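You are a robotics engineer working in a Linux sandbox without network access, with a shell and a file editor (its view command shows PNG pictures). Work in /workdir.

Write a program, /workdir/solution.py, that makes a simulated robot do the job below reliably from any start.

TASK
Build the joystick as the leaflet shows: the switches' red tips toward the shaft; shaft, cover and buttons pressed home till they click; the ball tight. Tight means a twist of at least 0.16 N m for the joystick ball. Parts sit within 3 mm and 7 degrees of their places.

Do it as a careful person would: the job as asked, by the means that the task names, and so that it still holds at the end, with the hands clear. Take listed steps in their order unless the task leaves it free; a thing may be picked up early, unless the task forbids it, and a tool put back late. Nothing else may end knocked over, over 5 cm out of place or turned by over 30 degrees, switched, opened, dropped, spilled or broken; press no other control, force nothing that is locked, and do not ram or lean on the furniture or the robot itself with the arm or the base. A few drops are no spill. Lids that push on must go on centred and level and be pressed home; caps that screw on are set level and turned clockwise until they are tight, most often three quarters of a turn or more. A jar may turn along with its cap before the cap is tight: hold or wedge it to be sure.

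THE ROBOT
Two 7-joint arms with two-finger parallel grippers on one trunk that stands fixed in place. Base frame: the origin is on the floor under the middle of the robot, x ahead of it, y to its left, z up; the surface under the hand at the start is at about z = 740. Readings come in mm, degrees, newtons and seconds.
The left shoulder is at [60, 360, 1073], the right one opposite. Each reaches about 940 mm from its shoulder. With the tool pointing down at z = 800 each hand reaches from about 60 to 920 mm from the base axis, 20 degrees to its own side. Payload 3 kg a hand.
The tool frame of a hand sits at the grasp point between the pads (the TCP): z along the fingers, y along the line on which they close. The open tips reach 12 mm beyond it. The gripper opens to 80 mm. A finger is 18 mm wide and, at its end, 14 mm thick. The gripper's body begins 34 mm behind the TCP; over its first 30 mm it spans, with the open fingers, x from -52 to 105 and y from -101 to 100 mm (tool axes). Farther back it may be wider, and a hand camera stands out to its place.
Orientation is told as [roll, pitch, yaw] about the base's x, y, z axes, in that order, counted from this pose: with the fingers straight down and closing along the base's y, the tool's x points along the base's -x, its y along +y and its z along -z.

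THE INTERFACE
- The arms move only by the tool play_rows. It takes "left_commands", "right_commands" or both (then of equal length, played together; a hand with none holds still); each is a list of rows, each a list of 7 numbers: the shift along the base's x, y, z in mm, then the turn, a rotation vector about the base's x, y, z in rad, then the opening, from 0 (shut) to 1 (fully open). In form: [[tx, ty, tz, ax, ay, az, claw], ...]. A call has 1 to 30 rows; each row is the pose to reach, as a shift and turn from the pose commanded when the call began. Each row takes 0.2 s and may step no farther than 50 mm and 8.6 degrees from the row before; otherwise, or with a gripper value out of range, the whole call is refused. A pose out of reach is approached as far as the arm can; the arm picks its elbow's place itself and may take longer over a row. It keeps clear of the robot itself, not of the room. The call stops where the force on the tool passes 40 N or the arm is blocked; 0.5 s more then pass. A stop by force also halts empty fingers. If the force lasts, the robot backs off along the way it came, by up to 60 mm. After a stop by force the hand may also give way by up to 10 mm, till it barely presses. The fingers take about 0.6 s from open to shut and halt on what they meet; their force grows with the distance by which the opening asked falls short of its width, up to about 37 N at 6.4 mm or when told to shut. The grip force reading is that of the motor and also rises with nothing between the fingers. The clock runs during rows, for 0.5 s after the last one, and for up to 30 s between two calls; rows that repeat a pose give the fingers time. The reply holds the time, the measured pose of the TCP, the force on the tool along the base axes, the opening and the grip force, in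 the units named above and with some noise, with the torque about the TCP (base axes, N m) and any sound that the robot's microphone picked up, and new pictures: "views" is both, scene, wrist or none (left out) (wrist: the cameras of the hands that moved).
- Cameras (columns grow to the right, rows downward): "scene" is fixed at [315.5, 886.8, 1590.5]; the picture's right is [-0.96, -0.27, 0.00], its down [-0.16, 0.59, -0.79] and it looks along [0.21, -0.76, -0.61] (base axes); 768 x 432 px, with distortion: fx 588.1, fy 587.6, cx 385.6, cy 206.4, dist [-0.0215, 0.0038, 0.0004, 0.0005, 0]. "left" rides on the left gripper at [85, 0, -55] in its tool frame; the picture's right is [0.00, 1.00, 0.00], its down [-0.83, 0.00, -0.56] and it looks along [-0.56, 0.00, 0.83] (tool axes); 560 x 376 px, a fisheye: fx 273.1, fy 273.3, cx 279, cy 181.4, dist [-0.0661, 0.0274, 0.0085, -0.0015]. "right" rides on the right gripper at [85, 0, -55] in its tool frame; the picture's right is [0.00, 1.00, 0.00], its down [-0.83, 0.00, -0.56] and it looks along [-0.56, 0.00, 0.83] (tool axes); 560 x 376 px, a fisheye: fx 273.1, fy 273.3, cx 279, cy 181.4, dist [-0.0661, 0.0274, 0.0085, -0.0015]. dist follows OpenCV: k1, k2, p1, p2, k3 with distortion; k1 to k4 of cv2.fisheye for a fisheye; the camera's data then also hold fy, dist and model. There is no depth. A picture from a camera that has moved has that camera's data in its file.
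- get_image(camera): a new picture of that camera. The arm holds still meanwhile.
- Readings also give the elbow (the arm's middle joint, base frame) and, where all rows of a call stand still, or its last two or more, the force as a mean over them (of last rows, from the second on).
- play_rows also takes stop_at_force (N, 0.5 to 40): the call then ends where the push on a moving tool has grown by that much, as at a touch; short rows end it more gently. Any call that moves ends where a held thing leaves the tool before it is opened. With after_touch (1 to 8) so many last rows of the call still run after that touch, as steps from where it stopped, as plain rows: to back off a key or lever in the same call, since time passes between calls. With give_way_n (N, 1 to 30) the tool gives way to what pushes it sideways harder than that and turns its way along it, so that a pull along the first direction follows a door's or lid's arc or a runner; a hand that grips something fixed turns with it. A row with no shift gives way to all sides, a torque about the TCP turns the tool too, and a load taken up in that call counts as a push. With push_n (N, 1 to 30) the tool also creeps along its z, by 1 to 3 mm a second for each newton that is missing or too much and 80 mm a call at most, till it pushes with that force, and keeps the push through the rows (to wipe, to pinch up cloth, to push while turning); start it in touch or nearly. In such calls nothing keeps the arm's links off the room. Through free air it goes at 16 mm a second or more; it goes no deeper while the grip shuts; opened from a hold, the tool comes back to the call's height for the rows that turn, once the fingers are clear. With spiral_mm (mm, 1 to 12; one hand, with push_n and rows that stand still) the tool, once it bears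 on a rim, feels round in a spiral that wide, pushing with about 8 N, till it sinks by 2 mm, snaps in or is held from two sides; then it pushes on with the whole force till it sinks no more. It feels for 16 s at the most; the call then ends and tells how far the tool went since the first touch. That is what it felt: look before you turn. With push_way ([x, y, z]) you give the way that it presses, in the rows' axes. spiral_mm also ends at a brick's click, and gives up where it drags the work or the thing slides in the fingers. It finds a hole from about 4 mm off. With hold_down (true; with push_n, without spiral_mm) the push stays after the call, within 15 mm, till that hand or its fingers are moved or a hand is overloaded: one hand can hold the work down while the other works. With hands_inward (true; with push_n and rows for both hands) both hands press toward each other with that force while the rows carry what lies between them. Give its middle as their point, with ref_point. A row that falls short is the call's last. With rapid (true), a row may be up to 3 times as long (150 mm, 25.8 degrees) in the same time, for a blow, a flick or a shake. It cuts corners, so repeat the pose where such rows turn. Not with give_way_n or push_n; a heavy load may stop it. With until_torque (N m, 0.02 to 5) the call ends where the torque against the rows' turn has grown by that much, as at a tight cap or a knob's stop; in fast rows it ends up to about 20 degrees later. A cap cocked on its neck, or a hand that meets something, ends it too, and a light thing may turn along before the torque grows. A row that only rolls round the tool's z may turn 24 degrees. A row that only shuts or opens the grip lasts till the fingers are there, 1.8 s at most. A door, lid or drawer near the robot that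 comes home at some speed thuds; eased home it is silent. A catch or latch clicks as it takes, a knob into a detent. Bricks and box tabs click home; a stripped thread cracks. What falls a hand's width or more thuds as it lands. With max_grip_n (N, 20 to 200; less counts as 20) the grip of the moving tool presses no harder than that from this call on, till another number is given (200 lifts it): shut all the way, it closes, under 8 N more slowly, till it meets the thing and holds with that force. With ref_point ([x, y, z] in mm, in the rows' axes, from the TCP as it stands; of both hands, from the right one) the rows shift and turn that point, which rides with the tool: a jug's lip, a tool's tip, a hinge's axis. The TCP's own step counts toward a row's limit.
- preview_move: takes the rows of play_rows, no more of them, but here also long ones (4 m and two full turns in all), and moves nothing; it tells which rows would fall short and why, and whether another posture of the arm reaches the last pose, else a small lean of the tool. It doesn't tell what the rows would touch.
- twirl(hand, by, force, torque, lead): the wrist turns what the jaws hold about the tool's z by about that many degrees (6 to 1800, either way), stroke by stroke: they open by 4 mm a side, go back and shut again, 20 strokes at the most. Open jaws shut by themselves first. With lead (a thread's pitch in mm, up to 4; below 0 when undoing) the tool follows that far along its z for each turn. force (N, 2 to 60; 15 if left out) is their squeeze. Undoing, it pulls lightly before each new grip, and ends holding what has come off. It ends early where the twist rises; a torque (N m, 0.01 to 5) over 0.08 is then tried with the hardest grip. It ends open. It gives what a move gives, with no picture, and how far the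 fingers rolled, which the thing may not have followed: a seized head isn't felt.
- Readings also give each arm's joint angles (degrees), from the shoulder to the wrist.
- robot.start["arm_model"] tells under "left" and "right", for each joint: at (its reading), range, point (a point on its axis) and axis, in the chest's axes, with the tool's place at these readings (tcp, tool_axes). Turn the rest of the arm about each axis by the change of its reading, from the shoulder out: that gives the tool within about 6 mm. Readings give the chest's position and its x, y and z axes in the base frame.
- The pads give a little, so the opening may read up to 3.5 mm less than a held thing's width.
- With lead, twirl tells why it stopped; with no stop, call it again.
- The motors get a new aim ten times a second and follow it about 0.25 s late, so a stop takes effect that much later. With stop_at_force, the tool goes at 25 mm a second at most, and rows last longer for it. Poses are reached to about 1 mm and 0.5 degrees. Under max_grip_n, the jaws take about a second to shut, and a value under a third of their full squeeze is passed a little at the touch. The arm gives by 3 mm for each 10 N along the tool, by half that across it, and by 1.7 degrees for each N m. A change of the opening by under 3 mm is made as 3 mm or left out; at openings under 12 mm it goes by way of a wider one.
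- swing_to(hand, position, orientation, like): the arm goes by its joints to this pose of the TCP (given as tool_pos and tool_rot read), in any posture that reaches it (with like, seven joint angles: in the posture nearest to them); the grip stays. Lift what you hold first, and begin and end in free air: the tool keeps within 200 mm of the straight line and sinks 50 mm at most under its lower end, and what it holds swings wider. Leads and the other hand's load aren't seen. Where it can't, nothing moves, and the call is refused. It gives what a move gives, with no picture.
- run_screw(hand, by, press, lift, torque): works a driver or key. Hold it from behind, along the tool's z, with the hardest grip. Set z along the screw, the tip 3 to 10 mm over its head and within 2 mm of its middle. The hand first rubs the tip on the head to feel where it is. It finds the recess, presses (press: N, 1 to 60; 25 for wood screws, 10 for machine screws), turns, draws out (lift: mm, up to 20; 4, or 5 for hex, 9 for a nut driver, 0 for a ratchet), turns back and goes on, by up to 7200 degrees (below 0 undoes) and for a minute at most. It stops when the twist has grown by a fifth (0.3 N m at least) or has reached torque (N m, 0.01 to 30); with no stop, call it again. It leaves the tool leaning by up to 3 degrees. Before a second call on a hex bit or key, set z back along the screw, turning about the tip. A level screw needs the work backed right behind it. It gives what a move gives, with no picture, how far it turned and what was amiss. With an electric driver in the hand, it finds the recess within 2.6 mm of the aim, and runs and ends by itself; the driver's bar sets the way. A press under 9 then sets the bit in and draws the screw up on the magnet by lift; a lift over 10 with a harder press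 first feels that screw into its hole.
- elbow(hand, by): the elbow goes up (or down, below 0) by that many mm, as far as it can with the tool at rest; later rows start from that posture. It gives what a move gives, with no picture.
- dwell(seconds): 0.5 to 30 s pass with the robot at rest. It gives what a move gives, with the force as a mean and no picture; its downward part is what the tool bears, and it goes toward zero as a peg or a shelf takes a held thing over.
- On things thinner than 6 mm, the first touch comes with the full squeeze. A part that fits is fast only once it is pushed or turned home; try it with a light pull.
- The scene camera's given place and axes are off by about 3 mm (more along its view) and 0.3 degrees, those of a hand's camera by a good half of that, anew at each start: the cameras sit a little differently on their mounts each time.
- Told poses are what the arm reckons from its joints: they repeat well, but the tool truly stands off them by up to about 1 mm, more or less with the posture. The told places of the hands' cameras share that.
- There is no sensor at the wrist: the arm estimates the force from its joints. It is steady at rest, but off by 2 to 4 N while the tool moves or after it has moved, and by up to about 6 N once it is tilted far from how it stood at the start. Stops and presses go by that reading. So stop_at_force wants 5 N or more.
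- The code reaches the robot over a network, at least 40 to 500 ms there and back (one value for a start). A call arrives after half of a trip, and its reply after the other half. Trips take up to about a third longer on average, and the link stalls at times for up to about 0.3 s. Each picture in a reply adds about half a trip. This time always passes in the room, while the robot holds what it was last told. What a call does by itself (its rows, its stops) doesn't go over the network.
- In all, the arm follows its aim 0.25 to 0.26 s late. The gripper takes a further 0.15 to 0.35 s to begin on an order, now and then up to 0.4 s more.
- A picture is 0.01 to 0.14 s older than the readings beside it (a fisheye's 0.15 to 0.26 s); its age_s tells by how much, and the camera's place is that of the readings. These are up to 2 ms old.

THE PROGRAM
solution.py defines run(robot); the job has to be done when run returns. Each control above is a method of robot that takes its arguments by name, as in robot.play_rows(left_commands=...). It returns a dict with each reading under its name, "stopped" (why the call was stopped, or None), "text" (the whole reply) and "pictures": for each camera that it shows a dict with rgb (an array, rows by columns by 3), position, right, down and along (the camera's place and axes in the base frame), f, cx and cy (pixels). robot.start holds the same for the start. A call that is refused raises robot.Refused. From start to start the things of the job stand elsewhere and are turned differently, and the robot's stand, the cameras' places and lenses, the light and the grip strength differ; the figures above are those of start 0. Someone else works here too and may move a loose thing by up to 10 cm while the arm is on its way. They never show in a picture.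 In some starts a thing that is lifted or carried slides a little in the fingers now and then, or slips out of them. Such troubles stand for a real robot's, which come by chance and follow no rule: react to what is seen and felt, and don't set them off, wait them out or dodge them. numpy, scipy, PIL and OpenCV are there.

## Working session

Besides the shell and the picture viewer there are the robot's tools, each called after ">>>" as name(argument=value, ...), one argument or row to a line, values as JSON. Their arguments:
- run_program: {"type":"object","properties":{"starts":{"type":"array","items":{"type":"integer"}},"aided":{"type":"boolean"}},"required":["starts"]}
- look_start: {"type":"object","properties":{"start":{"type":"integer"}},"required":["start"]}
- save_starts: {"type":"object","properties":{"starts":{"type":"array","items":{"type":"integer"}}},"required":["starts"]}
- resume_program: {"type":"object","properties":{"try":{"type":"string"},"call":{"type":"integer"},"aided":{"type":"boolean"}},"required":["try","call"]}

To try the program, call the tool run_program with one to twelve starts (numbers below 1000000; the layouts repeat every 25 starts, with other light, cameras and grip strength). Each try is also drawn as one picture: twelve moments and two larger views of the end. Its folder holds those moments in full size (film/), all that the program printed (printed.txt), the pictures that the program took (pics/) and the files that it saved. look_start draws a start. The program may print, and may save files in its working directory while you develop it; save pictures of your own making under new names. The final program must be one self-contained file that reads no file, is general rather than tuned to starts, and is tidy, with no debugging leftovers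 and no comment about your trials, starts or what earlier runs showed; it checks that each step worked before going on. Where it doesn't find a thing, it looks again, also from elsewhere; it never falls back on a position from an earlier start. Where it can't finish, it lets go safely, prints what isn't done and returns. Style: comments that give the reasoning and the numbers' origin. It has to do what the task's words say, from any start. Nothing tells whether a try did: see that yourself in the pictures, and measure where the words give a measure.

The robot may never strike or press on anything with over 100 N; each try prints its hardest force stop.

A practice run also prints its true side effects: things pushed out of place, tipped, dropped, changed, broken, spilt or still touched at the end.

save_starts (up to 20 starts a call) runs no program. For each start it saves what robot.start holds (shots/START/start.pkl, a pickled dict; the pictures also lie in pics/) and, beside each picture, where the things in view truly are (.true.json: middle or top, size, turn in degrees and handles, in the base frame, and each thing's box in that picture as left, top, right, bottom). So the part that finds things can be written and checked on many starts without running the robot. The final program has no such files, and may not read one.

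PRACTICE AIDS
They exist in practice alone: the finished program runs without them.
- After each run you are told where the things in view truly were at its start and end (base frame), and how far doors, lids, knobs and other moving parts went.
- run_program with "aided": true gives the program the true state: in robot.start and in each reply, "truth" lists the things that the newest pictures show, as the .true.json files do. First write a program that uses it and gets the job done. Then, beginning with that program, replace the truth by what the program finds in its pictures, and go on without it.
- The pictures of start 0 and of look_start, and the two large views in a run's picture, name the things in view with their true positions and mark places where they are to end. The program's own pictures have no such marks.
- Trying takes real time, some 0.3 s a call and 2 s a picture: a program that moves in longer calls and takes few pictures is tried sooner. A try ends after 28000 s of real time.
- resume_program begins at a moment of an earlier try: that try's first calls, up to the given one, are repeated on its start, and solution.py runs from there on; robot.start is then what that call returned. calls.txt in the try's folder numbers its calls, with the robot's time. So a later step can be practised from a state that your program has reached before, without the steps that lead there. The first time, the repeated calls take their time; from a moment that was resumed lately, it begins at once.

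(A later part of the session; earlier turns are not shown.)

```bash
cd /workdir; sed -n '/^24[0-9] /,/^28[5] /p' runs/033_start57/calls.log | cut -c1-260; sed -n '1,/== shaft/p' runs/033_start57/log.txt | cut -c1-200 | tail -62
```

```text
240 play_rows r 416.6 [798.5, -248.6, 782.9] [0.0, 0.0, -0.2] 25.9 [0.2, -2.0, 0.2] [0.51, 0.05, 0.02] E [357.0, -255.1, 1160.0] [25.7, 61.1, -24.9, 71.3, 27.3, 53.4, -3.8] {'stop_at_force': 8} None []
241 play_rows r 418.6 [798.5, -248.6, 783.1] [0.0, 0.0, -0.2] 8.3 [0.3, -2.0, 0.2] [0.51, 0.06, 0.02] E [357.0, -255.1, 1160.0] [25.7, 61.1, -24.9, 71.3, 27.3, 53.4, -3.8] {} None []
242 play_rows r 420.3 [797.8, -248.6, 815.8] [0.0, 0.0, -0.2] 7.6 [-0.9, -2.2, -3.1] [0.45, -0.28, 0.01] E [350.0, -255.9, 1179.9] [26.3, 57.5, -25.6, 72.8, 26.2, 55.4, -3.5] {} None []
243 play_rows r 423.7 [781.3, -105.8, 816.9] [0.0, 0.0, 85.4] 7.6 [-0.7, -4.6, -2.4] [0.66, -0.15, -0.18] E [346.9, -236.1, 1166.8] [26.0, 58.8, -10.2, 65.5, 10.4, 56.6, -70.5] {} None []
244 play_rows r 424.8 [780.3, -105.9, 809.6] [0.0, 0.0, 85.3] 7.6 [-1.6, -3.2, -1.0] [0.4, -0.16, -0.18] E [347.9, -236.0, 1165.0] [25.9, 59.3, -10.1, 65.7, 10.5, 55.9, -70.4] {} None []
247 play_rows r 427.7 [780.4, -105.8, 809.7] [0.0, 0.0, 85.8] 7.6 [-1.4, -2.3, -1.5] [0.41, -0.14, -0.19] E [347.9, -236.0, 1165.0] [25.9, 59.3, -10.0, 65.6, 10.4, 55.9, -70.9] {} None []
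248 play_rows r 430.9 [780.9, -105.6, 790.7] [0.0, 0.1, 85.8] 7.6 [-0.5, -2.0, 0.1] [0.26, -0.05, -0.06] E [351.2, -235.9, 1152.8] [25.6, 61.4, -9.6, 64.6, 10.3, 54.8, -70.8] {'stop_at_force': 8} None []
249 play_rows r 436.5 [782.0, -104.0, 777.7] [-0.5, -0.1, 85.7] 7.6 [-5.1, -1.7, 15.6] [0.34, -0.16, -0.01] E [353.1, -235.1, 1142.8] [25.5, 63.1, -9.4, 63.6, 10.2, 53.6, -70.6] {'stop_at_force': 28} None []
250 play_rows r 437.5 [780.6, -106.0, 778.1] [0.1, 0.0, 85.7] 7.6 [1.0, -1.9, 0.9] [0.42, 0.18, 0.07] E [352.0, -231.7, 1144.0] [26.5, 63.0, -11.1, 63.8, 12.3, 54.3, -71.6] {} None []
251 play_rows r 439.2 [780.5, -105.8, 778.0] [0.1, 0.1, 85.8] 17.6 [0.7, -2.7, -0.5] [0.43, 0.19, 0.06] E [352.0, -231.7, 1144.0] [26.5, 63.0, -11.2, 63.9, 12.2, 54.3, -71.6] {} None []
252 play_rows r 441.1 [780.5, -105.8, 778.1] [0.1, 0.1, 85.8] 7.6 [0.7, -2.6, -0.3] [0.41, 0.18, 0.07] E [352.0, -231.7, 1144.0] [26.5, 63.0, -11.2, 63.9, 12.2, 54.3, -71.6] {} None []
253 play_rows r 447.2 [786.3, -103.5, 777.4] [-1.5, -0.1, 85.6] 7.6 [-3.3, -4.1, 2.6] [0.59, -0.14, 0.02] E [352.9, -232.1, 1141.1] [26.5, 63.7, -11.0, 63.1, 11.7, 52.9, -71.0] {'stop_at_force': 37} stopped in row 26 (right hand): the force on the tool changed
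254 play_rows r 449.0 [787.3, -103.5, 777.6] [-1.6, -0.1, 85.7] 17.3 [-0.1, -3.0, 0.6] [0.48, -0.2, 0.01] E [352.8, -231.9, 1139.9] [26.5, 63.8, -11.0, 62.9, 11.7, 52.9, -71.0] {} None []
255 play_rows r 450.8 [786.7, -103.5, 777.3] [-1.6, -0.1, 85.7] 7.6 [-0.8, -4.1, 1.4] [0.48, -0.1, -0.03] E [353.1, -232.2, 1141.0] [26.5, 63.6, -11.0, 63.2, 11.7, 52.6, -71.0] {} None []
256 play_rows r 455.4 [789.3, -102.2, 777.3] [-2.7, -0.2, 85.7] 7.6 [-3.9, -3.2, 3.0] [0.41, -0.26, -0.05] E [352.1, -230.9, 1141.1] [26.6, 63.7, -11.0, 63.4, 11.3, 51.4, -70.7] {'stop_at_force': 37} stopped in row 19 (right hand): the force on the tool passed
257 play_rows r 457.6 [789.3, -102.2, 777.4] [-2.6, -0.2, 85.6] 17.6 [-2.6, -2.7, -1.2] [0.42, -0.25, -0.02] E [352.1, -230.9, 1141.1] [26.6, 63.7, -11.0, 63.3, 11.3, 51.5, -70.6] {} None []
258 play_rows r 459.4 [789.3, -102.2, 777.5] [-2.6, -0.1, 85.7] 7.6 [-2.1, -3.1, -1.3] [0.45, -0.22, -0.04] E [352.1, -230.9, 1141.1] [26.6, 63.7, -11.0, 63.3, 11.3, 51.5, -70.6] {} None []
259 play_rows r 461.8 [789.2, -102.6, 889.4] [-2.6, -0.1, 85.7] 7.6 [1.7, -2.5, -1.6] [0.48, 0.19, 0.03] E [335.0, -239.1, 1200.9] [26.9, 52.5, -11.3, 66.4, 9.3, 59.5, -70.1] {} None []
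261 play_rows r 464.3 [780.8, -106.2, 889.9] [-0.1, 0.0, 85.6] 7.6 [0.6, -2.8, -2.6] [0.51, 0.04, 0.04] E [335.0, -240.8, 1203.9] [26.4, 51.9, -10.8, 66.7, 9.6, 62.1, -70.5] {} None []
262 preview_move r None None None None None None E None None {} None []
263 play_rows r 467.8 [661.1, -164.6, 817.0] [0.2, 0.0, 85.7] 7.6 [1.2, -2.8, -2.0] [0.5, -0.11, -0.03] E [286.9, -251.9, 1281.1] [29.3, 36.0, -11.7, 108.0, 11.5, 37.4, -75.1] {} None []
264 play_rows r 469.4 [660.7, -165.0, 788.0] [0.3, 0.0, 85.7] 7.6 [0.8, -1.5, -1.9] [0.5, 0.03, -0.11] E [299.0, -248.0, 1266.0] [28.5, 39.4, -10.7, 107.2, 12.1, 34.8, -75.5] {} None []
265 play_rows r 472.0 [660.7, -164.9, 774.3] [0.3, 0.0, 85.7] 7.6 [-1.3, -1.8, -1.2] [0.56, -0.13, -0.05] E [303.9, -245.9, 1257.9] [28.1, 41.0, -10.2, 106.7, 12.3, 33.6, -75.6] {'stop_at_force': 6} None []
266 play_rows r 473.6 [660.6, -165.1, 774.1] [0.0, 0.0, 85.6] 16.6 [-0.3, -2.5, -0.8] [0.6, -0.02, -0.06] E [303.9, -246.1, 1258.9] [28.1, 40.9, -10.2, 107.0, 12.3, 33.1, -75.6] {} None []
267 play_rows r 475.2 [660.4, -165.1, 824.6] [-0.1, 0.0, 85.7] 16.6 [0.9, -3.2, -1.7] [0.41, 0.14, 0.04] E [283.8, -255.0, 1286.0] [28.8, 34.8, -11.2, 108.6, 10.4, 37.5, -74.4] {} None []
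268 play_rows r 476.9 [660.9, -165.4, 889.7] [-0.1, 0.0, 85.6] 16.6 [0.5, -3.3, -2.1] [0.67, -0.13, -0.04] E [258.1, -264.0, 1314.9] [31.1, 28.0, -14.0, 108.8, 9.4, 44.3, -73.7] {} None []
269 play_rows r 479.4 [599.9, -249.8, 949.9] [0.2, 0.1, 44.9] 16.6 [0.7, -3.2, -1.7] [0.57, 0.02, 0.19] E [187.0, -312.0, 1369.9] [34.8, 10.5, -23.6, 125.4, 6.1, 45.3, -37.7] {} None []
270 swing_to r 480.5 [600.0, -250.1, 950.0] [0.2, 0.1, 45.0] 16.6 [-0.9, -2.8, 0.0] [0.46, -0.09, 0.18] E [185.9, -306.0, 1369.0] [40.5, 11.0, -29.5, 125.4, 7.8, 45.4, -39.0] {'hand': 'right', 'position': [600.0, -250.0, 950.0], 'orientation': [0.0, 0.0, 45.00
271 play_rows r 482.7 [599.9, -250.0, 949.9] [0.2, 0.1, 45.1] 79.9 [-0.7, -2.6, 0.2] [0.43, -0.11, 0.18] E [185.9, -306.0, 1369.0] [40.5, 11.0, -29.4, 125.3, 7.7, 45.5, -39.0] {} None []
272 play_rows r 485.5 [633.3, 76.4, 989.7] [-0.2, 20.0, -0.2] 79.9 [-0.2, -2.3, 0.5] [0.36, -0.16, -0.12] E [300.0, -174.0, 1193.9] [42.8, 54.3, -18.9, 46.8, 25.0, 98.5, 29.0] {} None []
275 play_rows r 489.4 [692.5, -27.6, 990.2] [0.0, 20.1, 0.0] 79.9 [-0.6, -1.6, -1.9] [0.3, -0.15, -0.08] E [326.0, -213.1, 1192.8] [34.2, 54.5, -19.7, 46.2, 23.0, 100.2, 20.0] {} None []
278 play_rows r 493.3 [697.0, -195.1, 990.1] [0.1, 20.2, 0.1] 79.9 [-0.4, -1.6, 0.4] [0.4, -0.32, -0.15] E [301.0, -255.9, 1267.9] [31.4, 40.0, -26.6, 73.4, 19.3, 90.8, 4.0] {} None []
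281 play_rows r 497.3 [697.5, -345.1, 989.8] [0.0, 20.1, 0.1] 79.9 [0.4, -3.3, -1.0] [0.5, -0.08, -0.08] E [302.0, -298.0, 1283.9] [24.2, 36.9, -31.2, 80.2, 16.4, 88.2, -8.6] {} None []
284 play_rows r 501.3 [819.4, -265.8, 983.3] [0.2, 2.0, 0.0] 79.9 [0.0, -3.8, -0.5] [0.59, -0.08, -0.05] E [347.0, -287.0, 1211.0] [21.4, 51.7, -26.5, 56.3, 21.3, 78.1, -1.1] {} None []
287 play_rows r 505.2 [800.7, -121.1, 982.7] [0.2, 1.9, -0.1] 79.9 [1.4, -2.0, 1.1] [0.3, 0.12, 0.13] E [342.1, -240.2, 1186.1] [29.8, 56.3, -25.9, 47.7, 22.2, 81.5, 10.6] {} None []
290 play_rows r 508.9 [752.9, -0.0, 982.3] [0.0, 1.9, -0.1] 79.9 [1.7, -0.7, 0.3] [0.23, 0.18, -0.13] E [321.8, -197.9, 1181.0] [37.9, 57.1, -23.7, 45.8, 20.7, 81.9, 21.0] {} None []
293 play_rows r 534.8 [599.3, -250.2, 950.4] [-0.1, 0.0, 45.0] 79.9 [-1.3, 0.1, -0.8] [0.21, -0.21, -0.07] E [185.1, -306.9, 1370.0] [40.1, 10.7, -29.0, 125.7, 7.1, 45.1, -38.5] {} None []
294 swing_to r 535.9 [599.8, -250.1, 950.1] [-0.1, 0.0, 45.0] 79.9 [-1.6, -0.5, -0.8] [0.34, -0.29, -0.11] E [185.1, -306.9, 1370.0] [40.0, 10.8, -28.9, 125.6, 7.2, 45.1, -38.5] {'hand': 'right', 'position': [600.0, -250.0, 950.0], 'orientation': [0.0, 0.0, 45
295 play_rows r 540.8 [657.0, -194.6, 837.9] [0.3, 0.0, -174.6] 79.9 [0.5, -3.2, -1.0] [0.61, -0.07, -0.04] E [283.0, -290.9, 1301.0] [18.2, 31.1, -2.7, 111.8, 1.9, 37.2, -171.1] {} None []
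298 play_rows r 546.3 [656.6, -194.8, 838.5] [-0.3, -0.1, 95.6] 79.9 [-1.2, -3.5, -0.7] [0.53, -0.15, 0.0] E [270.2, -249.8, 1296.8] [34.3, 32.6, -19.4, 111.7, 16.9, 38.1, -91.2] {} None []
301 play_rows r 552.0 [656.0, -194.3, 838.3] [0.2, -0.1, 5.4] 79.9 [0.2, -3.3, -0.5] [0.58, -0.12, -0.03] E [257.1, -207.0, 1284.1] [48.7, 37.0, -34.6, 110.7, 31.3, 41.7, -9.9] {} None []
304 play_rows r 557.6 [656.2, -194.9, 837.8] [0.0, 0.0, -84.4] 79.9 [-0.1, -2.9, -1.0] [0.54, -0.07, -0.01] E [240.0, -158.0, 1256.2] [61.8, 45.6, -50.1, 108.9, 47.0, 48.7, 71.0] {} None []
307 preview_move r None None None None None None E None None {} None []
308 preview_move r None None None None None None E None None {} None []
309 preview_move r None None None None None None E None None {} None []
310 preview_move r None None None None None None E None None {} None []
311 play_rows r 572.0 [662.7, -139.0, 828.0] [-0.1, 0.2, 84.4] 79.9 [1.4, -3.1, 0.7] [0.51, 0.14, 0.09] E [275.0, -224.0, 1278.0] [38.6, 37.2, -19.6, 105.6, 18.0, 40.2, -75.6] {} None []
314 play_rows r 576.0 [662.9, -139.4, 828.2] [-0.1, 0.1, 84.3] 19.4 [1.9, -3.8, 0.4] [0.56, 0.21, 0.09] E [275.0, -224.0, 1278.0] [38.6, 37.2, -19.6, 105.7, 18.0, 40.2, -75.5] {} None []
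315 play_rows r 577.6 [657.1, -184.1, 805.7] [-0.2, 0.1, 85.5] 19.4 [0.5, -3.6, 0.8] [0.58, -0.05, 0.05] E [283.1, -238.1, 1278.1] [34.6, 37.1, -18.4, 110.0, 18.8, 35.6, -81.2] {} None []
318 play_rows r 580.5 [658.4, -184.6, 805.6] [-0.2, 0.1, 84.4] 19.4 [1.3, -3.2, -1.9] [0.53, 0.03, -0.02] E [283.1, -237.0, 1277.0] [34.7, 37.3, -18.7, 109.8, 19.0, 35.8, -80.2] {} None []
319 play_rows r 584.6 [657.8, -184.7, 753.9] [-0.1, 0.2, 83.9] 19.4 [1.5, -0.3, -1.6] [0.24, 0.11, 0.05] E [303.0, -228.0, 1246.0] [33.4, 43.8, -16.7, 107.5, 21.9, 31.7, -81.6] {'stop_at_force': 8} None []
320 play_rows r 586.5 [657.8, -184.7, 753.9] [-0.1, 0.2, 83.9] 7.6 [1.5, -0.3, -1.7] [0.25, 0.11, 0.06] E [303.0, -228.0, 1246.0] [33.4, 43.8, -16.8, 107.5, 21.9, 31.7, -81.6] {} None []
321 play_rows r 587.5 [658.0, -185.0, 762.9] [-0.1, 0.2, 83.9] 7.6 [0.7, -2.4, -2.2] [0.52, 0.14, 0.1] E [300.1, -229.0, 1252.0] [33.7, 42.6, -17.1, 108.1, 21.4, 32.4, -81.3] {} None []
322 play_rows r 591.7 [647.2, -235.5, 764.7] [0.0, 0.3, -30.2] 7.6 [0.4, -1.6, 0.4] [0.26, -0.07, -0.17] E [278.1, -181.9, 1239.0] [49.4, 47.3, -37.3, 110.9, 46.5, 38.3, 12.6] {} None []
323 play_rows r 594.1 [647.9, -235.5, 753.5] [0.0, 0.3, -30.1] 7.6 [-0.1, -1.5, 2.3] [0.45, -0.05, -0.08] E [282.0, -181.9, 1231.9] [48.6, 48.5, -36.2, 110.2, 47.1, 37.6, 12.2] {'stop_at_force': 6} None []
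324 play_rows r 595.9 [647.6, -235.4, 752.7] [0.0, 0.3, -30.6] 16.6 [0.5, -1.2, 0.5] [0.37, -0.11, -0.06] E [283.0, -181.0, 1231.8] [48.6, 48.7, -36.2, 110.1, 47.3, 37.5, 12.6] {} None []
325 play_rows r 596.9 [646.5, -236.6, 792.9] [0.0, 0.3, -30.6] 16.6 [2.1, -3.4, -2.4] [0.63, 0.06, -0.14] E [267.2, -187.8, 1258.0] [51.0, 43.7, -39.5, 112.6, 43.6, 40.0, 14.6] {} None []
326 play_rows r 600.1 [599.6, -250.0, 949.8] [0.0, -0.4, 44.9] 16.6 [-2.1, -3.5, -3.2] [0.55, -0.33, -0.19] E [182.1, -290.0, 1368.0] [53.4, 12.7, -42.6, 125.7, 12.4, 45.2, -42.1] {} None []
327 swing_to r 601.6 [600.0, -249.5, 950.0] [0.3, 0.0, 44.7] 16.6 [-2.3, -1.9, -0.5] [0.41, -0.26, -0.11] E [186.0, -305.0, 1369.1] [41.3, 11.1, -30.3, 125.3, 8.2, 45.5, -39.0] {'hand': 'right', 'position': [600.0, -250.0, 950.0], 'orientation': [0.0, 0.0, 45.
328 swing_to r 602.7 [600.0, -250.1, 950.0] [0.3, 0.0, 44.7] 16.6 [-1.8, -2.6, -0.8] [0.45, -0.18, -0.07] E [186.0, -305.0, 1369.1] [41.3, 11.1, -30.3, 125.4, 8.3, 45.5, -39.1] {'hand': 'right', 'position': [600.0, -250.0, 950.0], 'orientation': [0.0, 0.0, 45.
329 play_rows r 604.7 [600.0, -250.1, 949.9] [0.3, 0.1, 44.8] 79.9 [0.3, -3.1, -1.0] [0.63, 0.11, -0.07] E [186.0, -305.0, 1369.1] [41.3, 11.1, -30.3, 125.3, 8.1, 45.5, -39.1] {} None []
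330 play_rows r 609.6 [634.3, -227.7, 833.3] [0.2, 0.0, -176.9] 79.9 [2.0, -2.2, -1.4] [0.48, 0.21, -0.03] E [272.0, -301.9, 1313.9] [16.7, 27.8, -3.6, 118.6, 2.7, 33.8, -171.9] {} None []
333 play_rows r 615.3 [633.9, -227.1, 833.3] [0.0, -0.1, 93.0] 79.9 [-1.5, -2.5, -0.3] [0.41, -0.19, -0.01] E [263.2, -264.1, 1310.1] [32.2, 29.3, -19.0, 118.3, 16.4, 34.9, -91.0] {} None []
336 play_rows r 621.2 [633.7, -226.9, 834.1] [-0.1, 0.2, 3.1] 79.9 [-0.7, -3.9, -0.4] [0.69, -0.32, -0.17] E [249.9, -218.0, 1298.0] [48.5, 33.9, -35.6, 117.1, 31.2, 38.7, -10.7] {} None []
339 play_rows r 626.8 [634.2, -227.8, 834.1] [0.1, 0.2, -87.2] 79.9 [0.0, -1.7, -1.4] [0.55, -0.05, 0.06] E [232.9, -167.1, 1270.9] [62.4, 42.5, -51.0, 115.6, 47.8, 45.4, 69.7] {} None []
342 preview_move r None None None None None None E None None {} None []
343 preview_move r None None None None None None E None None {} None []
344 preview_move r None None None None None None E None None {} None []
345 play_rows r 636.9 [687.0, -258.7, 827.9] [-0.3, 0.0, -30.7] 79.9 [-2.0, -1.6, -1.4] [0.3, -0.23, -0.23] E [281.1, -206.0, 1258.1] [46.3, 43.6, -40.2, 105.5, 38.3, 45.6, 16.5] {} None []
348 play_rows r 641.0 [687.1, -258.6, 828.1] [-0.3, 0.0, -30.3] 19.4 [-1.8, -1.6, -1.2] [0.34, -0.22, -0.26] E [280.1, -206.0, 1259.1] [46.3, 43.5, -40.2, 105.6, 38.2, 45.5, 16.2] {} None []
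349 play_rows r 642.6 [648.0, -235.0, 804.4] [-0.2, -0.1, -29.8] 19.4 [1.0, -1.2, -1.9] [0.42, -0.03, -0.12] E [265.1, -196.0, 1267.0] [49.9, 41.5, -38.4, 113.0, 39.8, 39.6, 16.3] {} None []
352 play_rows r 645.7 [648.2, -235.1, 804.6] [-0.2, 0.0, -29.3] 19.4 [1.1, -1.2, -1.3] [0.4, 0.04, -0.12] E [265.1, -196.0, 1267.0] [49.8, 41.4, -38.3, 112.9, 39.7, 39.7, 15.9] {} None []
353 play_rows r 649.5 [648.5, -234.4, 753.5] [-0.2, 0.0, -29.3] 19.4 [2.0, -2.9, -1.2] [0.53, 0.03, 0.01] E [285.2, -187.9, 1235.9] [46.9, 47.6, -34.3, 110.3, 44.4, 36.3, 13.2] {'stop_at_force': 8} None []
354 play_rows r 651.3 [648.4, -234.4, 753.6] [-0.2, -0.1, -29.3] 7.6 [1.8, -2.6, -0.9] [0.47, 0.01, 0.01] E [285.2, -187.9, 1235.9] [46.9, 47.6, -34.3, 110.4, 44.4, 36.2, 13.2] {} None []
355 play_rows r 652.4 [647.9, -235.1, 764.5] [-0.2, 0.0, -29.3] 7.6 [0.6, -3.7, -1.6] [0.48, -0.04, -0.04] E [281.0, -188.9, 1242.9] [47.5, 46.2, -35.1, 111.1, 43.4, 36.9, 13.7] {} None []
356 play_rows r 653.4 [648.0, -235.6, 766.5] [-0.2, 0.0, -29.8] 7.6 [0.8, -2.8, -2.5] [0.4, -0.03, -0.06] E [280.0, -190.0, 1244.1] [47.6, 46.0, -35.3, 111.2, 43.4, 37.1, 14.2] {} None []
357 play_rows r 656.0 [647.9, -234.9, 753.5] [-0.2, -0.1, -29.8] 7.6 [0.9, -1.9, 0.6] [0.42, -0.04, 0.05] E [285.1, -187.9, 1236.0] [46.8, 47.5, -34.1, 110.5, 44.2, 36.0, 13.7] {'stop_at_force': 6} None []
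358 play_rows r 657.8 [648.0, -235.1, 752.5] [-0.2, -0.1, -29.8] 16.6 [0.6, -3.0, -0.1] [0.58, 0.01, 0.1] E [285.1, -187.9, 1236.0] [46.7, 47.6, -34.0, 110.5, 44.3, 35.9, 13.7] {} None []
359 play_rows r 658.8 [647.1, -235.8, 792.0] [-0.2, -0.1, -29.8] 16.6 [0.8, -3.2, -3.6] [0.47, -0.08, 0.15] E [270.0, -194.0, 1261.0] [49.1, 42.6, -37.2, 112.8, 40.8, 38.4, 15.6] {} None []
360 play_rows r 662.1 [600.2, -249.7, 950.1] [0.0, 0.0, 44.8] 16.6 [0.0, -2.0, -2.9] [0.34, -0.16, 0.12] E [183.0, -294.1, 1368.1] [50.1, 12.3, -39.2, 125.4, 10.9, 45.5, -40.9] {} None []
361 swing_to r 663.4 [599.9, -249.5, 950.4] [0.0, 0.0, 45.0] 16.6 [0.1, -0.5, -2.4] [0.37, -0.08, 0.13] E [185.2, -305.0, 1370.1] [41.5, 11.0, -30.4, 125.5, 7.8, 45.2, -38.9] {'hand': 'right', 'position': [600.0, -250.0, 950.0], 'orientation': [0.0, 0.0, 45.00
362 swing_to r 664.5 [599.9, -249.9, 950.4] [0.0, 0.0, 44.9] 16.6 [0.6, -0.7, -2.7] [0.43, -0.05, 0.11] E [185.2, -305.0, 1370.1] [41.5, 11.0, -30.4, 125.5, 7.9, 45.2, -38.9] {'hand': 'right', 'position': [600.0, -250.0, 950.0], 'orientation': [0.0, 0.0, 45.00
< truncated lines 83-1390 >
...48.5, -235.7, 804.4] [0.1, 0.0, -29.6] 19.1 [1.4, -1.8, -0.5] [0.47, 0.11, 0.01] E [265.9, -197.0, 1268.1] [49.6, 41.3, -38.1, 113.0, 40.0, 39.5, 15.8] {} None []
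2519 play_rows r 4817.7 [648.1, -235.1, 753.4] [0.1, 0.0, -29.6] 19.1 [0.4, -0.5, -0.5] [0.41, 0.08, -0.05] E [285.0, -188.0, 1235.9] [46.8, 47.5, -34.2, 110.5, 44.9, 36.1, 13.0] {'stop_at_force': 8} None []
2520 play_rows r 4819.5 [648.1, -235.1, 753.2] [0.1, 0.0, -29.6] 7.6 [0.4, -0.7, -0.5] [0.42, 0.09, -0.05] E [285.0, -188.0, 1235.9] [46.8, 47.5, -34.2, 110.5, 44.9, 36.1, 13.0] {} None []
2521 play_rows r 4820.7 [647.9, -235.6, 764.8] [0.1, 0.0, -29.6] 7.6 [1.7, -0.9, -2.4] [0.32, 0.31, -0.03] E [279.8, -189.9, 1243.9] [47.4, 46.1, -35.1, 111.2, 43.9, 36.8, 13.6] {} None []
2522 play_rows r 4821.7 [647.1, -235.4, 766.1] [0.1, 0.0, -29.6] 7.6 [1.7, -1.0, -3.6] [0.37, 0.33, -0.03] E [280.0, -190.0, 1245.1] [47.6, 45.8, -35.1, 111.5, 43.8, 36.7, 13.6] {} None []
2523 play_rows r 4824.5 [647.6, -235.0, 753.3] [0.1, 0.1, -30.1] 7.6 [2.6, -2.0, 0.6] [0.4, 0.29, -0.03] E [284.9, -189.1, 1236.9] [46.7, 47.4, -34.0, 110.6, 44.7, 36.0, 13.6] {'stop_at_force': 6} stopped in row 9 (right hand): the force on the tool changed by
2524 play_rows r 4826.1 [647.5, -234.9, 753.3] [0.1, 0.1, -30.1] 16.6 [2.1, -2.0, -0.1] [0.4, 0.27, -0.03] E [284.9, -189.1, 1236.9] [46.7, 47.4, -34.0, 110.6, 44.7, 36.0, 13.6] {} None []
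2525 play_rows r 4827.1 [647.5, -235.5, 791.6] [0.1, 0.1, -30.1] 16.6 [0.3, -0.8, -2.5] [0.24, 0.09, -0.01] E [269.8, -195.0, 1259.8] [48.9, 42.7, -37.1, 112.7, 41.2, 38.5, 15.6] {} None []
2526 play_rows r 4830.4 [599.8, -250.2, 949.9] [-0.2, -0.3, 45.0] 16.6 [0.9, -1.1, -0.5] [0.32, 0.12, -0.02] E [182.0, -294.0, 1369.1] [50.8, 12.2, -39.9, 125.8, 11.0, 45.0, -41.2] {} None []
2527 swing_to r 4831.7 [599.9, -250.7, 949.8] [0.1, 0.1, 44.8] 16.6 [2.5, -1.6, -1.3] [0.31, 0.29, 0.05] E [185.9, -305.1, 1369.0] [41.6, 11.1, -30.6, 125.4, 8.0, 45.4, -39.0] {'hand': 'right', 'position': [600.0, -250.0, 950.0], 'orientation': [0.0, 0.0, 45.0
2528 swing_to r 4832.8 [599.9, -250.3, 949.9] [0.1, 0.1, 44.8] 16.6 [2.5, -2.1, -0.4] [0.31, 0.3, 0.05] E [185.9, -305.1, 1369.0] [41.7, 11.1, -30.7, 125.4, 8.1, 45.4, -39.0] {'hand': 'right', 'position': [600.0, -250.0, 950.0], 'orientation': [0.0, 0.0, 45.00
2529 play_rows r 4834.8 [599.9, -250.3, 949.9] [0.1, 0.1, 44.8] 79.9 [2.5, -2.1, -0.3] [0.31, 0.3, 0.05] E [185.9, -305.1, 1369.0] [41.7, 11.1, -30.7, 125.4, 8.1, 45.4, -39.0] {} None []
2530 play_rows r 4839.8 [633.9, -226.3, 833.7] [-0.1, -0.2, -177.1] 79.9 [-0.3, -0.5, -0.4] [0.36, -0.15, -0.01] E [272.2, -301.8, 1314.1] [16.8, 27.8, -3.6, 118.5, 3.3, 33.9, -172.1] {} None []
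2533 play_rows r 4845.5 [633.5, -226.5, 833.4] [-0.1, 0.2, 93.0] 79.9 [-0.1, -0.6, -0.7] [0.29, 0.11, -0.08] E [262.0, -262.9, 1310.0] [32.7, 29.4, -19.4, 118.3, 16.2, 34.7, -90.8] {} None []
2536 play_rows r 4851.2 [633.5, -226.7, 833.0] [-0.2, -0.1, 2.9] 79.9 [0.0, -1.1, -0.8] [0.24, -0.07, -0.06] E [248.9, -215.8, 1297.1] [49.0, 34.2, -36.0, 117.3, 31.8, 38.4, -10.8] {} None []
2539 play_rows r 4856.9 [633.7, -226.7, 833.5] [0.2, -0.2, -86.9] 79.9 [0.0, -1.3, -0.2] [0.5, 0.04, -0.1] E [232.9, -166.1, 1270.9] [62.5, 42.4, -50.8, 115.7, 47.4, 44.9, 69.8] {} None []
2542 preview_move r None None None None None None E None None {} None []
2543 preview_move r None None None None None None E None None {} None []
2544 play_rows r 4866.6 [687.3, -258.1, 828.5] [-0.1, 0.1, -29.6] 79.9 [-1.5, -1.3, -1.5] [0.39, -0.24, -0.15] E [281.0, -206.9, 1259.0] [46.0, 43.4, -39.9, 105.5, 38.2, 45.5, 15.4] {} None []
2547 play_rows r 4870.5 [687.3, -258.2, 828.6] [-0.1, 0.1, -29.8] 19.8 [-1.4, -1.2, -1.7] [0.37, -0.22, -0.13] E [281.0, -206.9, 1259.0] [46.1, 43.4, -40.0, 105.5, 38.2, 45.5, 15.6] {} None []
2548 play_rows r 4872.2 [648.6, -235.6, 804.1] [0.0, 0.0, -29.8] 19.8 [2.0, -2.8, 1.4] [0.49, 0.12, -0.07] E [266.0, -196.2, 1267.2] [49.7, 41.4, -38.2, 112.9, 40.0, 39.6, 16.1] {} None []
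2551 play_rows r 4875.2 [648.5, -234.7, 804.3] [-0.1, 0.1, -29.8] 19.8 [2.2, -2.5, 0.9] [0.47, 0.13, -0.05] E [266.0, -196.2, 1267.2] [49.7, 41.5, -38.2, 112.8, 39.9, 39.7, 16.2] {} None []
2552 play_rows r 4879.0 [648.3, -234.8, 753.9] [-0.1, 0.1, -29.3] 19.8 [1.6, -2.0, 0.7] [0.31, 0.21, -0.02] E [284.8, -188.1, 1236.2] [46.8, 47.5, -34.2, 110.4, 44.5, 36.2, 13.1] {'stop_at_force': 8} None []
2553 play_rows r 4880.8 [648.3, -234.8, 753.9] [-0.1, 0.1, -29.3] 7.6 [1.6, -2.0, 0.8] [0.32, 0.22, -0.02] E [284.8, -188.1, 1236.2] [46.8, 47.5, -34.2, 110.4, 44.5, 36.3, 13.1] {} None []
2554 play_rows r 4881.9 [647.8, -235.2, 765.3] [-0.1, 0.1, -29.3] 7.6 [1.1, -2.4, -2.1] [0.2, 0.17, -0.02] E [280.0, -190.0, 1244.1] [47.5, 46.1, -35.1, 111.2, 43.5, 37.0, 13.6] {} None []
2555 play_rows r 4882.9 [648.1, -235.1, 766.3] [-0.1, 0.1, -29.8] 7.6 [0.7, -1.4, -1.6] [0.16, 0.09, -0.06] E [280.0, -190.0, 1244.1] [47.6, 45.9, -35.3, 111.2, 43.5, 37.1, 14.1] {} None []
2556 play_rows r 4885.7 [647.7, -235.5, 754.0] [-0.1, 0.1, -29.8] 7.6 [-0.3, -1.9, -0.4] [0.21, 0.16, 0.02] E [285.0, -189.0, 1236.9] [46.6, 47.3, -34.0, 110.6, 44.3, 36.1, 13.6] {'stop_at_force': 6} stopped in row 9 (right hand): the force on the tool changed
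2557 play_rows r 4887.5 [647.6, -235.5, 754.0] [-0.1, 0.1, -29.8] 16.6 [-0.4, -2.0, -0.5] [0.21, 0.14, 0.02] E [285.0, -189.0, 1236.9] [46.6, 47.4, -34.0, 110.6, 44.3, 36.1, 13.6] {} None []
2558 play_rows r 4888.6 [647.5, -235.3, 792.2] [-0.1, 0.1, -29.8] 16.6 [-0.2, -1.7, -1.2] [0.48, -0.04, -0.05] E [270.0, -194.9, 1261.2] [48.9, 42.7, -37.1, 112.6, 40.9, 38.6, 15.6] {} None []
2559 play_rows r 4892.1 [599.4, -250.8, 949.7] [0.3, 0.0, 45.2] 16.6 [0.3, -3.2, -3.4] [0.52, -0.03, -0.22] E [182.9, -294.1, 1368.1] [49.9, 12.3, -39.1, 125.3, 11.1, 45.8, -41.6] {} None []
2560 swing_to r 4893.5 [599.7, -250.6, 949.6] [0.3, 0.1, 45.0] 16.6 [0.3, -2.6, -3.1] [0.5, -0.02, -0.19] E [185.0, -303.0, 1369.1] [42.9, 11.3, -32.0, 125.4, 8.7, 45.5, -39.7] {'hand': 'right', 'position': [600.0, -250.0, 950.0], 'orientation': [0.0, 0.0, 45.
2561 swing_to r 4894.6 [599.7, -249.7, 949.5] [0.3, 0.1, 45.0] 16.6 [-0.3, -1.5, -3.0] [0.44, -0.04, -0.25] E [186.0, -307.0, 1369.8] [39.6, 10.9, -28.5, 125.4, 7.6, 45.4, -38.9] {'hand': 'right', 'position': [600.0, -250.0, 950.0], 'orientation': [0.0, 0.0, 4
2562 play_rows r 4897.0 [599.6, -249.9, 949.6] [0.3, 0.0, 45.0] 79.9 [0.1, -1.7, -2.3] [0.44, 0.03, -0.25] E [186.0, -307.0, 1369.8] [39.6, 10.9, -28.5, 125.4, 7.6, 45.4, -38.9] {} None []
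2563 play_rows r 4902.0 [633.2, -226.5, 832.9] [0.3, 0.1, -177.1] 79.9 [0.5, -2.2, 1.7] [0.56, 0.11, -0.15] E [272.2, -303.9, 1315.0] [15.9, 27.7, -2.7, 118.9, 1.8, 33.4, -170.9] {} None []
2566 play_rows r 4907.6 [633.3, -227.6, 833.1] [0.1, 0.0, 92.9] 79.9 [0.3, -1.0, 0.6] [0.46, -0.08, 0.01] E [262.0, -261.9, 1310.0] [33.0, 29.4, -19.8, 118.3, 17.0, 34.9, -91.4] {} None []
2569 play_rows r 4913.2 [633.8, -227.6, 833.2] [0.1, -0.2, 2.9] 79.9 [0.9, -2.2, -1.3] [0.39, 0.19, -0.03] E [249.1, -215.0, 1297.2] [49.4, 34.3, -36.5, 117.3, 32.8, 38.4, -11.6] {} None []
2572 play_rows r 4918.8 [634.1, -227.8, 832.8] [0.1, 0.0, -86.8] 79.9 [1.7, -2.8, -1.1] [0.65, 0.3, -0.25] E [233.7, -167.2, 1270.8] [62.2, 42.5, -50.7, 115.6, 47.4, 45.1, 69.5] {} None []
2575 preview_move r None None None None None None E None None {} None []
2576 preview_move r None None None None None None E None None {} None []
2577 preview_move r None None None None None None E None None {} None []
2578 play_rows r 4928.4 [687.2, -258.0, 828.4] [-0.3, -0.1, -29.8] 79.9 [-1.1, 0.7, -0.2] [0.15, -0.18, -0.02] E [279.9, -205.9, 1258.1] [46.4, 43.6, -40.3, 105.5, 38.3, 45.5, 15.6] {} None []
2581 play_rows r 4932.4 [687.2, -258.2, 828.4] [-0.3, -0.1, -29.7] 19.4 [-1.4, 0.6, -0.6] [0.17, -0.23, -0.03] E [279.9, -205.9, 1258.1] [46.4, 43.6, -40.3, 105.5, 38.3, 45.5, 15.5] {} None []
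2582 play_rows r 4934.0 [647.6, -234.8, 804.7] [-0.2, -0.1, -29.7] 19.4 [-0.4, -3.0, 0.2] [0.51, -0.13, -0.01] E [264.0, -195.0, 1267.1] [50.2, 41.5, -38.6, 113.1, 39.9, 39.6, 16.2] {} None []
2585 play_rows r 4937.0 [648.1, -234.6, 804.3] [0.0, 0.1, -28.7] 19.4 [0.3, -1.9, 0.1] [0.39, -0.01, 0.01] E [264.9, -196.1, 1267.0] [49.8, 41.4, -38.2, 112.9, 40.0, 39.7, 15.1] {} None []
2586 play_rows r 4940.8 [648.6, -234.6, 753.5] [0.0, 0.1, -28.7] 19.4 [1.2, -1.2, -0.9] [0.38, 0.05, 0.02] E [285.0, -187.9, 1235.8] [47.0, 47.7, -34.4, 110.3, 44.9, 36.4, 12.2] {'stop_at_force': 8} None []
2587 play_rows r 4942.6 [648.6, -234.8, 753.5] [0.0, 0.1, -28.8] 7.6 [1.3, -1.3, -1.1] [0.37, 0.05, 0.02] E [285.0, -187.9, 1235.8] [47.0, 47.6, -34.4, 110.4, 44.9, 36.4, 12.2] {} None []
2588 play_rows r 4943.7 [648.1, -235.4, 764.7] [0.0, 0.1, -28.8] 7.6 [1.1, -1.4, -3.7] [0.35, 0.0, -0.06] E [280.1, -188.9, 1243.1] [47.6, 46.3, -35.3, 111.1, 43.9, 37.1, 12.8] {} None []
2589 play_rows r 4944.7 [648.3, -236.1, 765.7] [0.0, 0.1, -29.8] 7.6 [0.7, -1.2, -3.5] [0.31, -0.04, -0.07] E [280.1, -188.9, 1243.1] [47.7, 46.2, -35.5, 111.1, 44.0, 37.2, 13.6] {} None []
2590 play_rows r 4947.3 [648.1, -235.5, 753.6] [0.0, 0.1, -29.8] 7.6 [2.1, -3.4, 0.5] [0.55, 0.23, -0.09] E [285.0, -187.9, 1236.1] [46.9, 47.5, -34.3, 110.5, 44.8, 36.3, 13.2] {'stop_at_force': 6} None []
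2591 play_rows r 4948.9 [648.1, -235.2, 753.2] [0.0, 0.1, -29.8] 16.6 [2.0, -2.6, 0.8] [0.53, 0.2, -0.09] E [285.0, -187.9, 1236.1] [46.8, 47.6, -34.3, 110.5, 44.8, 36.3, 13.2] {} None []
2592 play_rows r 4949.9 [647.2, -235.9, 792.7] [0.0, 0.0, -29.8] 16.6 [0.8, -0.1, -1.5] [0.33, -0.02, -0.01] E [269.1, -194.1, 1261.1] [49.2, 42.7, -37.4, 112.8, 41.3, 38.7, 15.2] {} None []
2593 play_rows r 4953.1 [599.8, -249.9, 950.1] [-0.2, -0.1, 45.0] 16.6 [2.2, -0.9, -0.8] [0.2, 0.32, -0.07] E [183.0, -293.9, 1367.9] [50.5, 12.2, -39.5, 125.5, 10.8, 45.3, -41.0] {} None []
2594 swing_to r 4954.5 [600.1, -249.7, 949.6] [-0.2, -0.1, 44.9] 16.6 [0.5, -0.5, -0.4] [0.28, 0.01, -0.14] E [184.9, -304.0, 1368.9] [41.8, 11.1, -30.7, 125.6, 7.9, 44.9, -38.9] {'hand': 'right', 'position': [600.0, -250.0, 950.0], 'orientation': [0.0, 0.0, 4
2595 swing_to r 4955.6 [600.1, -250.1, 949.6] [-0.1, -0.1, 44.9] 16.6 [0.2, -1.3, -0.6] [0.38, 0.0, -0.15] E [184.9, -304.0, 1368.9] [41.8, 11.1, -30.7, 125.6, 7.9, 44.9, -38.9] {'hand': 'right', 'position': [600.0, -250.0, 950.0], 'orientation': [0.0, 0.0, 45
2596 play_rows r 4957.8 [600.0, -250.0, 949.5] [-0.1, -0.1, 44.9] 79.9 [0.3, -1.4, -0.8] [0.4, 0.01, -0.15] E [184.9, -304.0, 1368.9] [41.8, 11.1, -30.7, 125.6, 7.9, 44.9, -38.9] {} None []
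2597 play_rows r 4962.7 [634.4, -227.0, 833.7] [0.1, 0.0, -176.7] 79.9 [0.7, -3.0, 0.8] [0.57, 0.1, -0.03] E [273.1, -305.1, 1314.0] [15.1, 27.7, -2.0, 118.6, 1.5, 33.7, -171.2] {} None []
2600 play_rows r 4968.3 [633.3, -227.3, 833.7] [0.1, 0.2, 92.9] 79.9 [1.3, -3.5, -1.5] [0.6, 0.08, -0.15] E [262.0, -263.0, 1310.0] [32.8, 29.4, -19.5, 118.3, 16.3, 35.1, -90.8] {} None []
2603 play_rows r 4973.9 [633.8, -227.3, 833.3] [0.1, -0.1, 3.0] 79.9 [2.5, -1.6, -0.8] [0.31, 0.15, -0.24] E [249.8, -218.0, 1297.0] [48.5, 34.0, -35.6, 117.2, 31.9, 38.4, -11.1] {} None []
2606 play_rows r 4979.5 [634.2, -227.4, 833.5] [-0.1, 0.0, -87.3] 79.9 [0.3, -2.7, -0.3] [0.65, 0.19, 0.01] E [234.2, -167.8, 1271.0] [62.1, 42.4, -50.6, 115.4, 47.1, 45.4, 70.2] {} None []
2609 play_rows r 4986.3 [633.3, -227.8, 889.5] [-0.1, 0.0, -87.1] 79.9 [0.7, -3.4, -3.7] [0.7, -0.04, -0.02] E [211.8, -179.1, 1298.0] [67.0, 37.2, -57.3, 116.4, 41.8, 49.8, 73.0] {} None []
 113 v12 base base(780.4,-105.2,740.1 y-90.1 t0.0 s0.68) d [-0.28, 1.1, 0.0] [0.0, 0.0, -0.1]
 113 v12 fetch right button(784.5,0.9,740.1 y0.0 t0.0 s0.85) 10 27.40 [735.66, 14.25, 740.1] 0.00
 122 v13 again button(784.7,-0.1,740.1 y0.0 t0.0 s0.57) d [0.21, -1.07, 0.0] [0.0, 0.0, 0.0]
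 125 v14 again button(784.8,-0.2,740.1 y0.0 t0.0 s0.64) d [0.06, -0.08, 0.0] [0.0, 0.0, 0.0]
 144 v14 fetch right switch(923.1,-217.6,740.1 y121.6 t0.0 s0.91) 40 29.30 [660.66, -210.75, 740.1] 0.00
 155 v15 again switch(922.7,-218.2,740.1 y120.9 t0.0 s0.92) d [-0.38, -0.6, 0.0] [0.0, 0.0, -0.7]
 158 v16 again switch(922.5,-218.5,740.1 y120.5 t0.0 s0.91) d [-0.22, -0.23, 0.0] [0.0, 0.0, -0.4]
== switch 1 #93 t=187
 196 v17 base base(780.5,-106.0,740.1 y-90.0 t0.0 s0.80) d [0.1, -0.88, 0.0] [0.0, 0.0, 0.1]
 204 v18 again switch(601.6,-320.0,740.1 y93.2 t0.0 s0.83) d [0.28, -0.62, 0.0] [0.0, 0.0, -0.2]
 207 v19 again switch(601.5,-319.6,740.1 y93.9 t0.0 s0.78) d [-0.11, 0.33, 0.0] [0.0, 0.0, 0.7]
 221 v20 base base(780.6,-106.6,740.1 y-90.2 t0.0 s0.68) d [0.08, -0.55, 0.0] [0.0, 0.0, -0.2]
 225 v20 gap [-0.04, -0.47, 2.6]
 229 v20 gap [3.36, -0.27, 6.5]
 234 v20 gap [-0.24, -0.57, 2.6]
 240 v21 base base(780.6,-106.2,740.1 y-90.0 t0.0 s0.82) d [0.03, 0.38, 0.0] [0.0, 0.0, 0.2]
 240 v21 seated switch(780.7,-133.3,755.1 y-0.6 t0.0 s0.81) d [0.14, 0.06, 0.0] [0.0, 0.0, -0.6]
== switch 2 #129 t=240
 254 v22 base base(780.3,-106.2,740.1 y-89.8 t0.0 s0.71) d [-0.18, -0.0, 0.0] [0.0, 0.0, 0.2]
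 261 v23 again switch(594.7,-248.0,740.1 y33.8 t0.0 s0.88) d [0.44, -0.35, 0.0] [0.0, 0.0, -0.5]
 264 v24 again switch(594.6,-248.2,740.1 y34.4 t0.0 s0.74) d [-0.14, -0.22, 0.0] [0.0, 0.0, 0.6]
 278 v25 base base(780.1,-106.3,740.1 y-90.1 t0.0 s0.62) d [-0.36, -0.07, 0.0] [0.0, 0.0, -0.3]
 282 v25 gap [0.24, -0.2, -0.2]
 289 v26 base base(780.5,-106.2,740.1 y-89.7 t0.0 s0.78) d [0.63, 0.07, 0.0] [0.0, 0.0, 0.4]
 289 v26 seated switch(807.4,-105.8,755.1 y89.9 t0.0 s0.58) d [-0.29, 0.3, 0.0] [0.0, 0.0, -0.4]
== switch 3 #159 t=289
 301 v27 base base(780.5,-107.0,740.1 y-90.0 t0.0 s0.86) d [-0.14, -0.84, 0.0] [0.0, 0.0, -0.3]
 309 v28 again switch(661.2,-210.0,740.1 y91.9 t0.0 s0.96) d [0.49, 0.62, 0.0] [0.0, 0.0, 1.9]
 312 v29 again switch(661.1,-210.1,740.1 y91.6 t0.0 s0.83) d [-0.13, -0.11, 0.0] [0.0, 0.0, -0.3]
 327 v30 base base(780.4,-106.8,740.1 y-90.1 t0.0 s0.74) d [-0.18, 0.25, 0.0] [0.0, 0.0, -0.1]
 331 v30 gap [-0.08, 0.08, 0.2]
 338 v31 base base(780.7,-106.7,740.1 y-90.1 t0.0 s0.94) d [0.33, 0.07, 0.0] [0.0, 0.0, 0.1]
 338 v31 seated switch(781.0,-79.3,755.1 y179.4 t0.0 s0.87) d [0.23, 0.3, 0.0] [0.0, 0.0, -0.5]
== switch 4 #189 t=338
 347 v32 base base(780.5,-106.6,740.1 y-90.1 t0.0 s0.68) d [-0.2, 0.15, 0.0] [0.0, 0.0, -0.0]
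 353 v33 again switch(687.5,-309.1,740.1 y-54.4 t0.0 s0.81) d [-0.46, -0.27, 0.0] [0.0, 0.0, 0.5]
 356 v34 again switch(687.5,-309.1,740.1 y-53.9 t0.0 s0.63) d [0.01, -0.01, 0.0] [0.0, 0.0, 0.5]
 370 v35 base base(781.0,-106.6,740.1 y-90.1 t0.0 s0.59) d [0.52, 0.0, 0.0] [0.0, 0.0, 0.0]
 374 v35 gap [-0.04, 0.02, 2.1]
 378 v35 gap [-0.14, 3.22, 6.2]
 382 v35 gap [0.86, 0.62, 5.3]
 387 v35 gap [-0.04, -0.08, 2.2]
 393 v36 base base(780.6,-106.5,740.1 y-90.1 t0.0 s0.71) d [-0.4, 0.05, 0.0] [0.0, 0.0, -0.0]
 393 v36 seated switch(753.8,-106.2,755.1 y-89.7 t0.0 s0.67) d [0.33, 0.3, 0.0] [0.0, 0.0, 0.4]
== shaft #226 t=393
```

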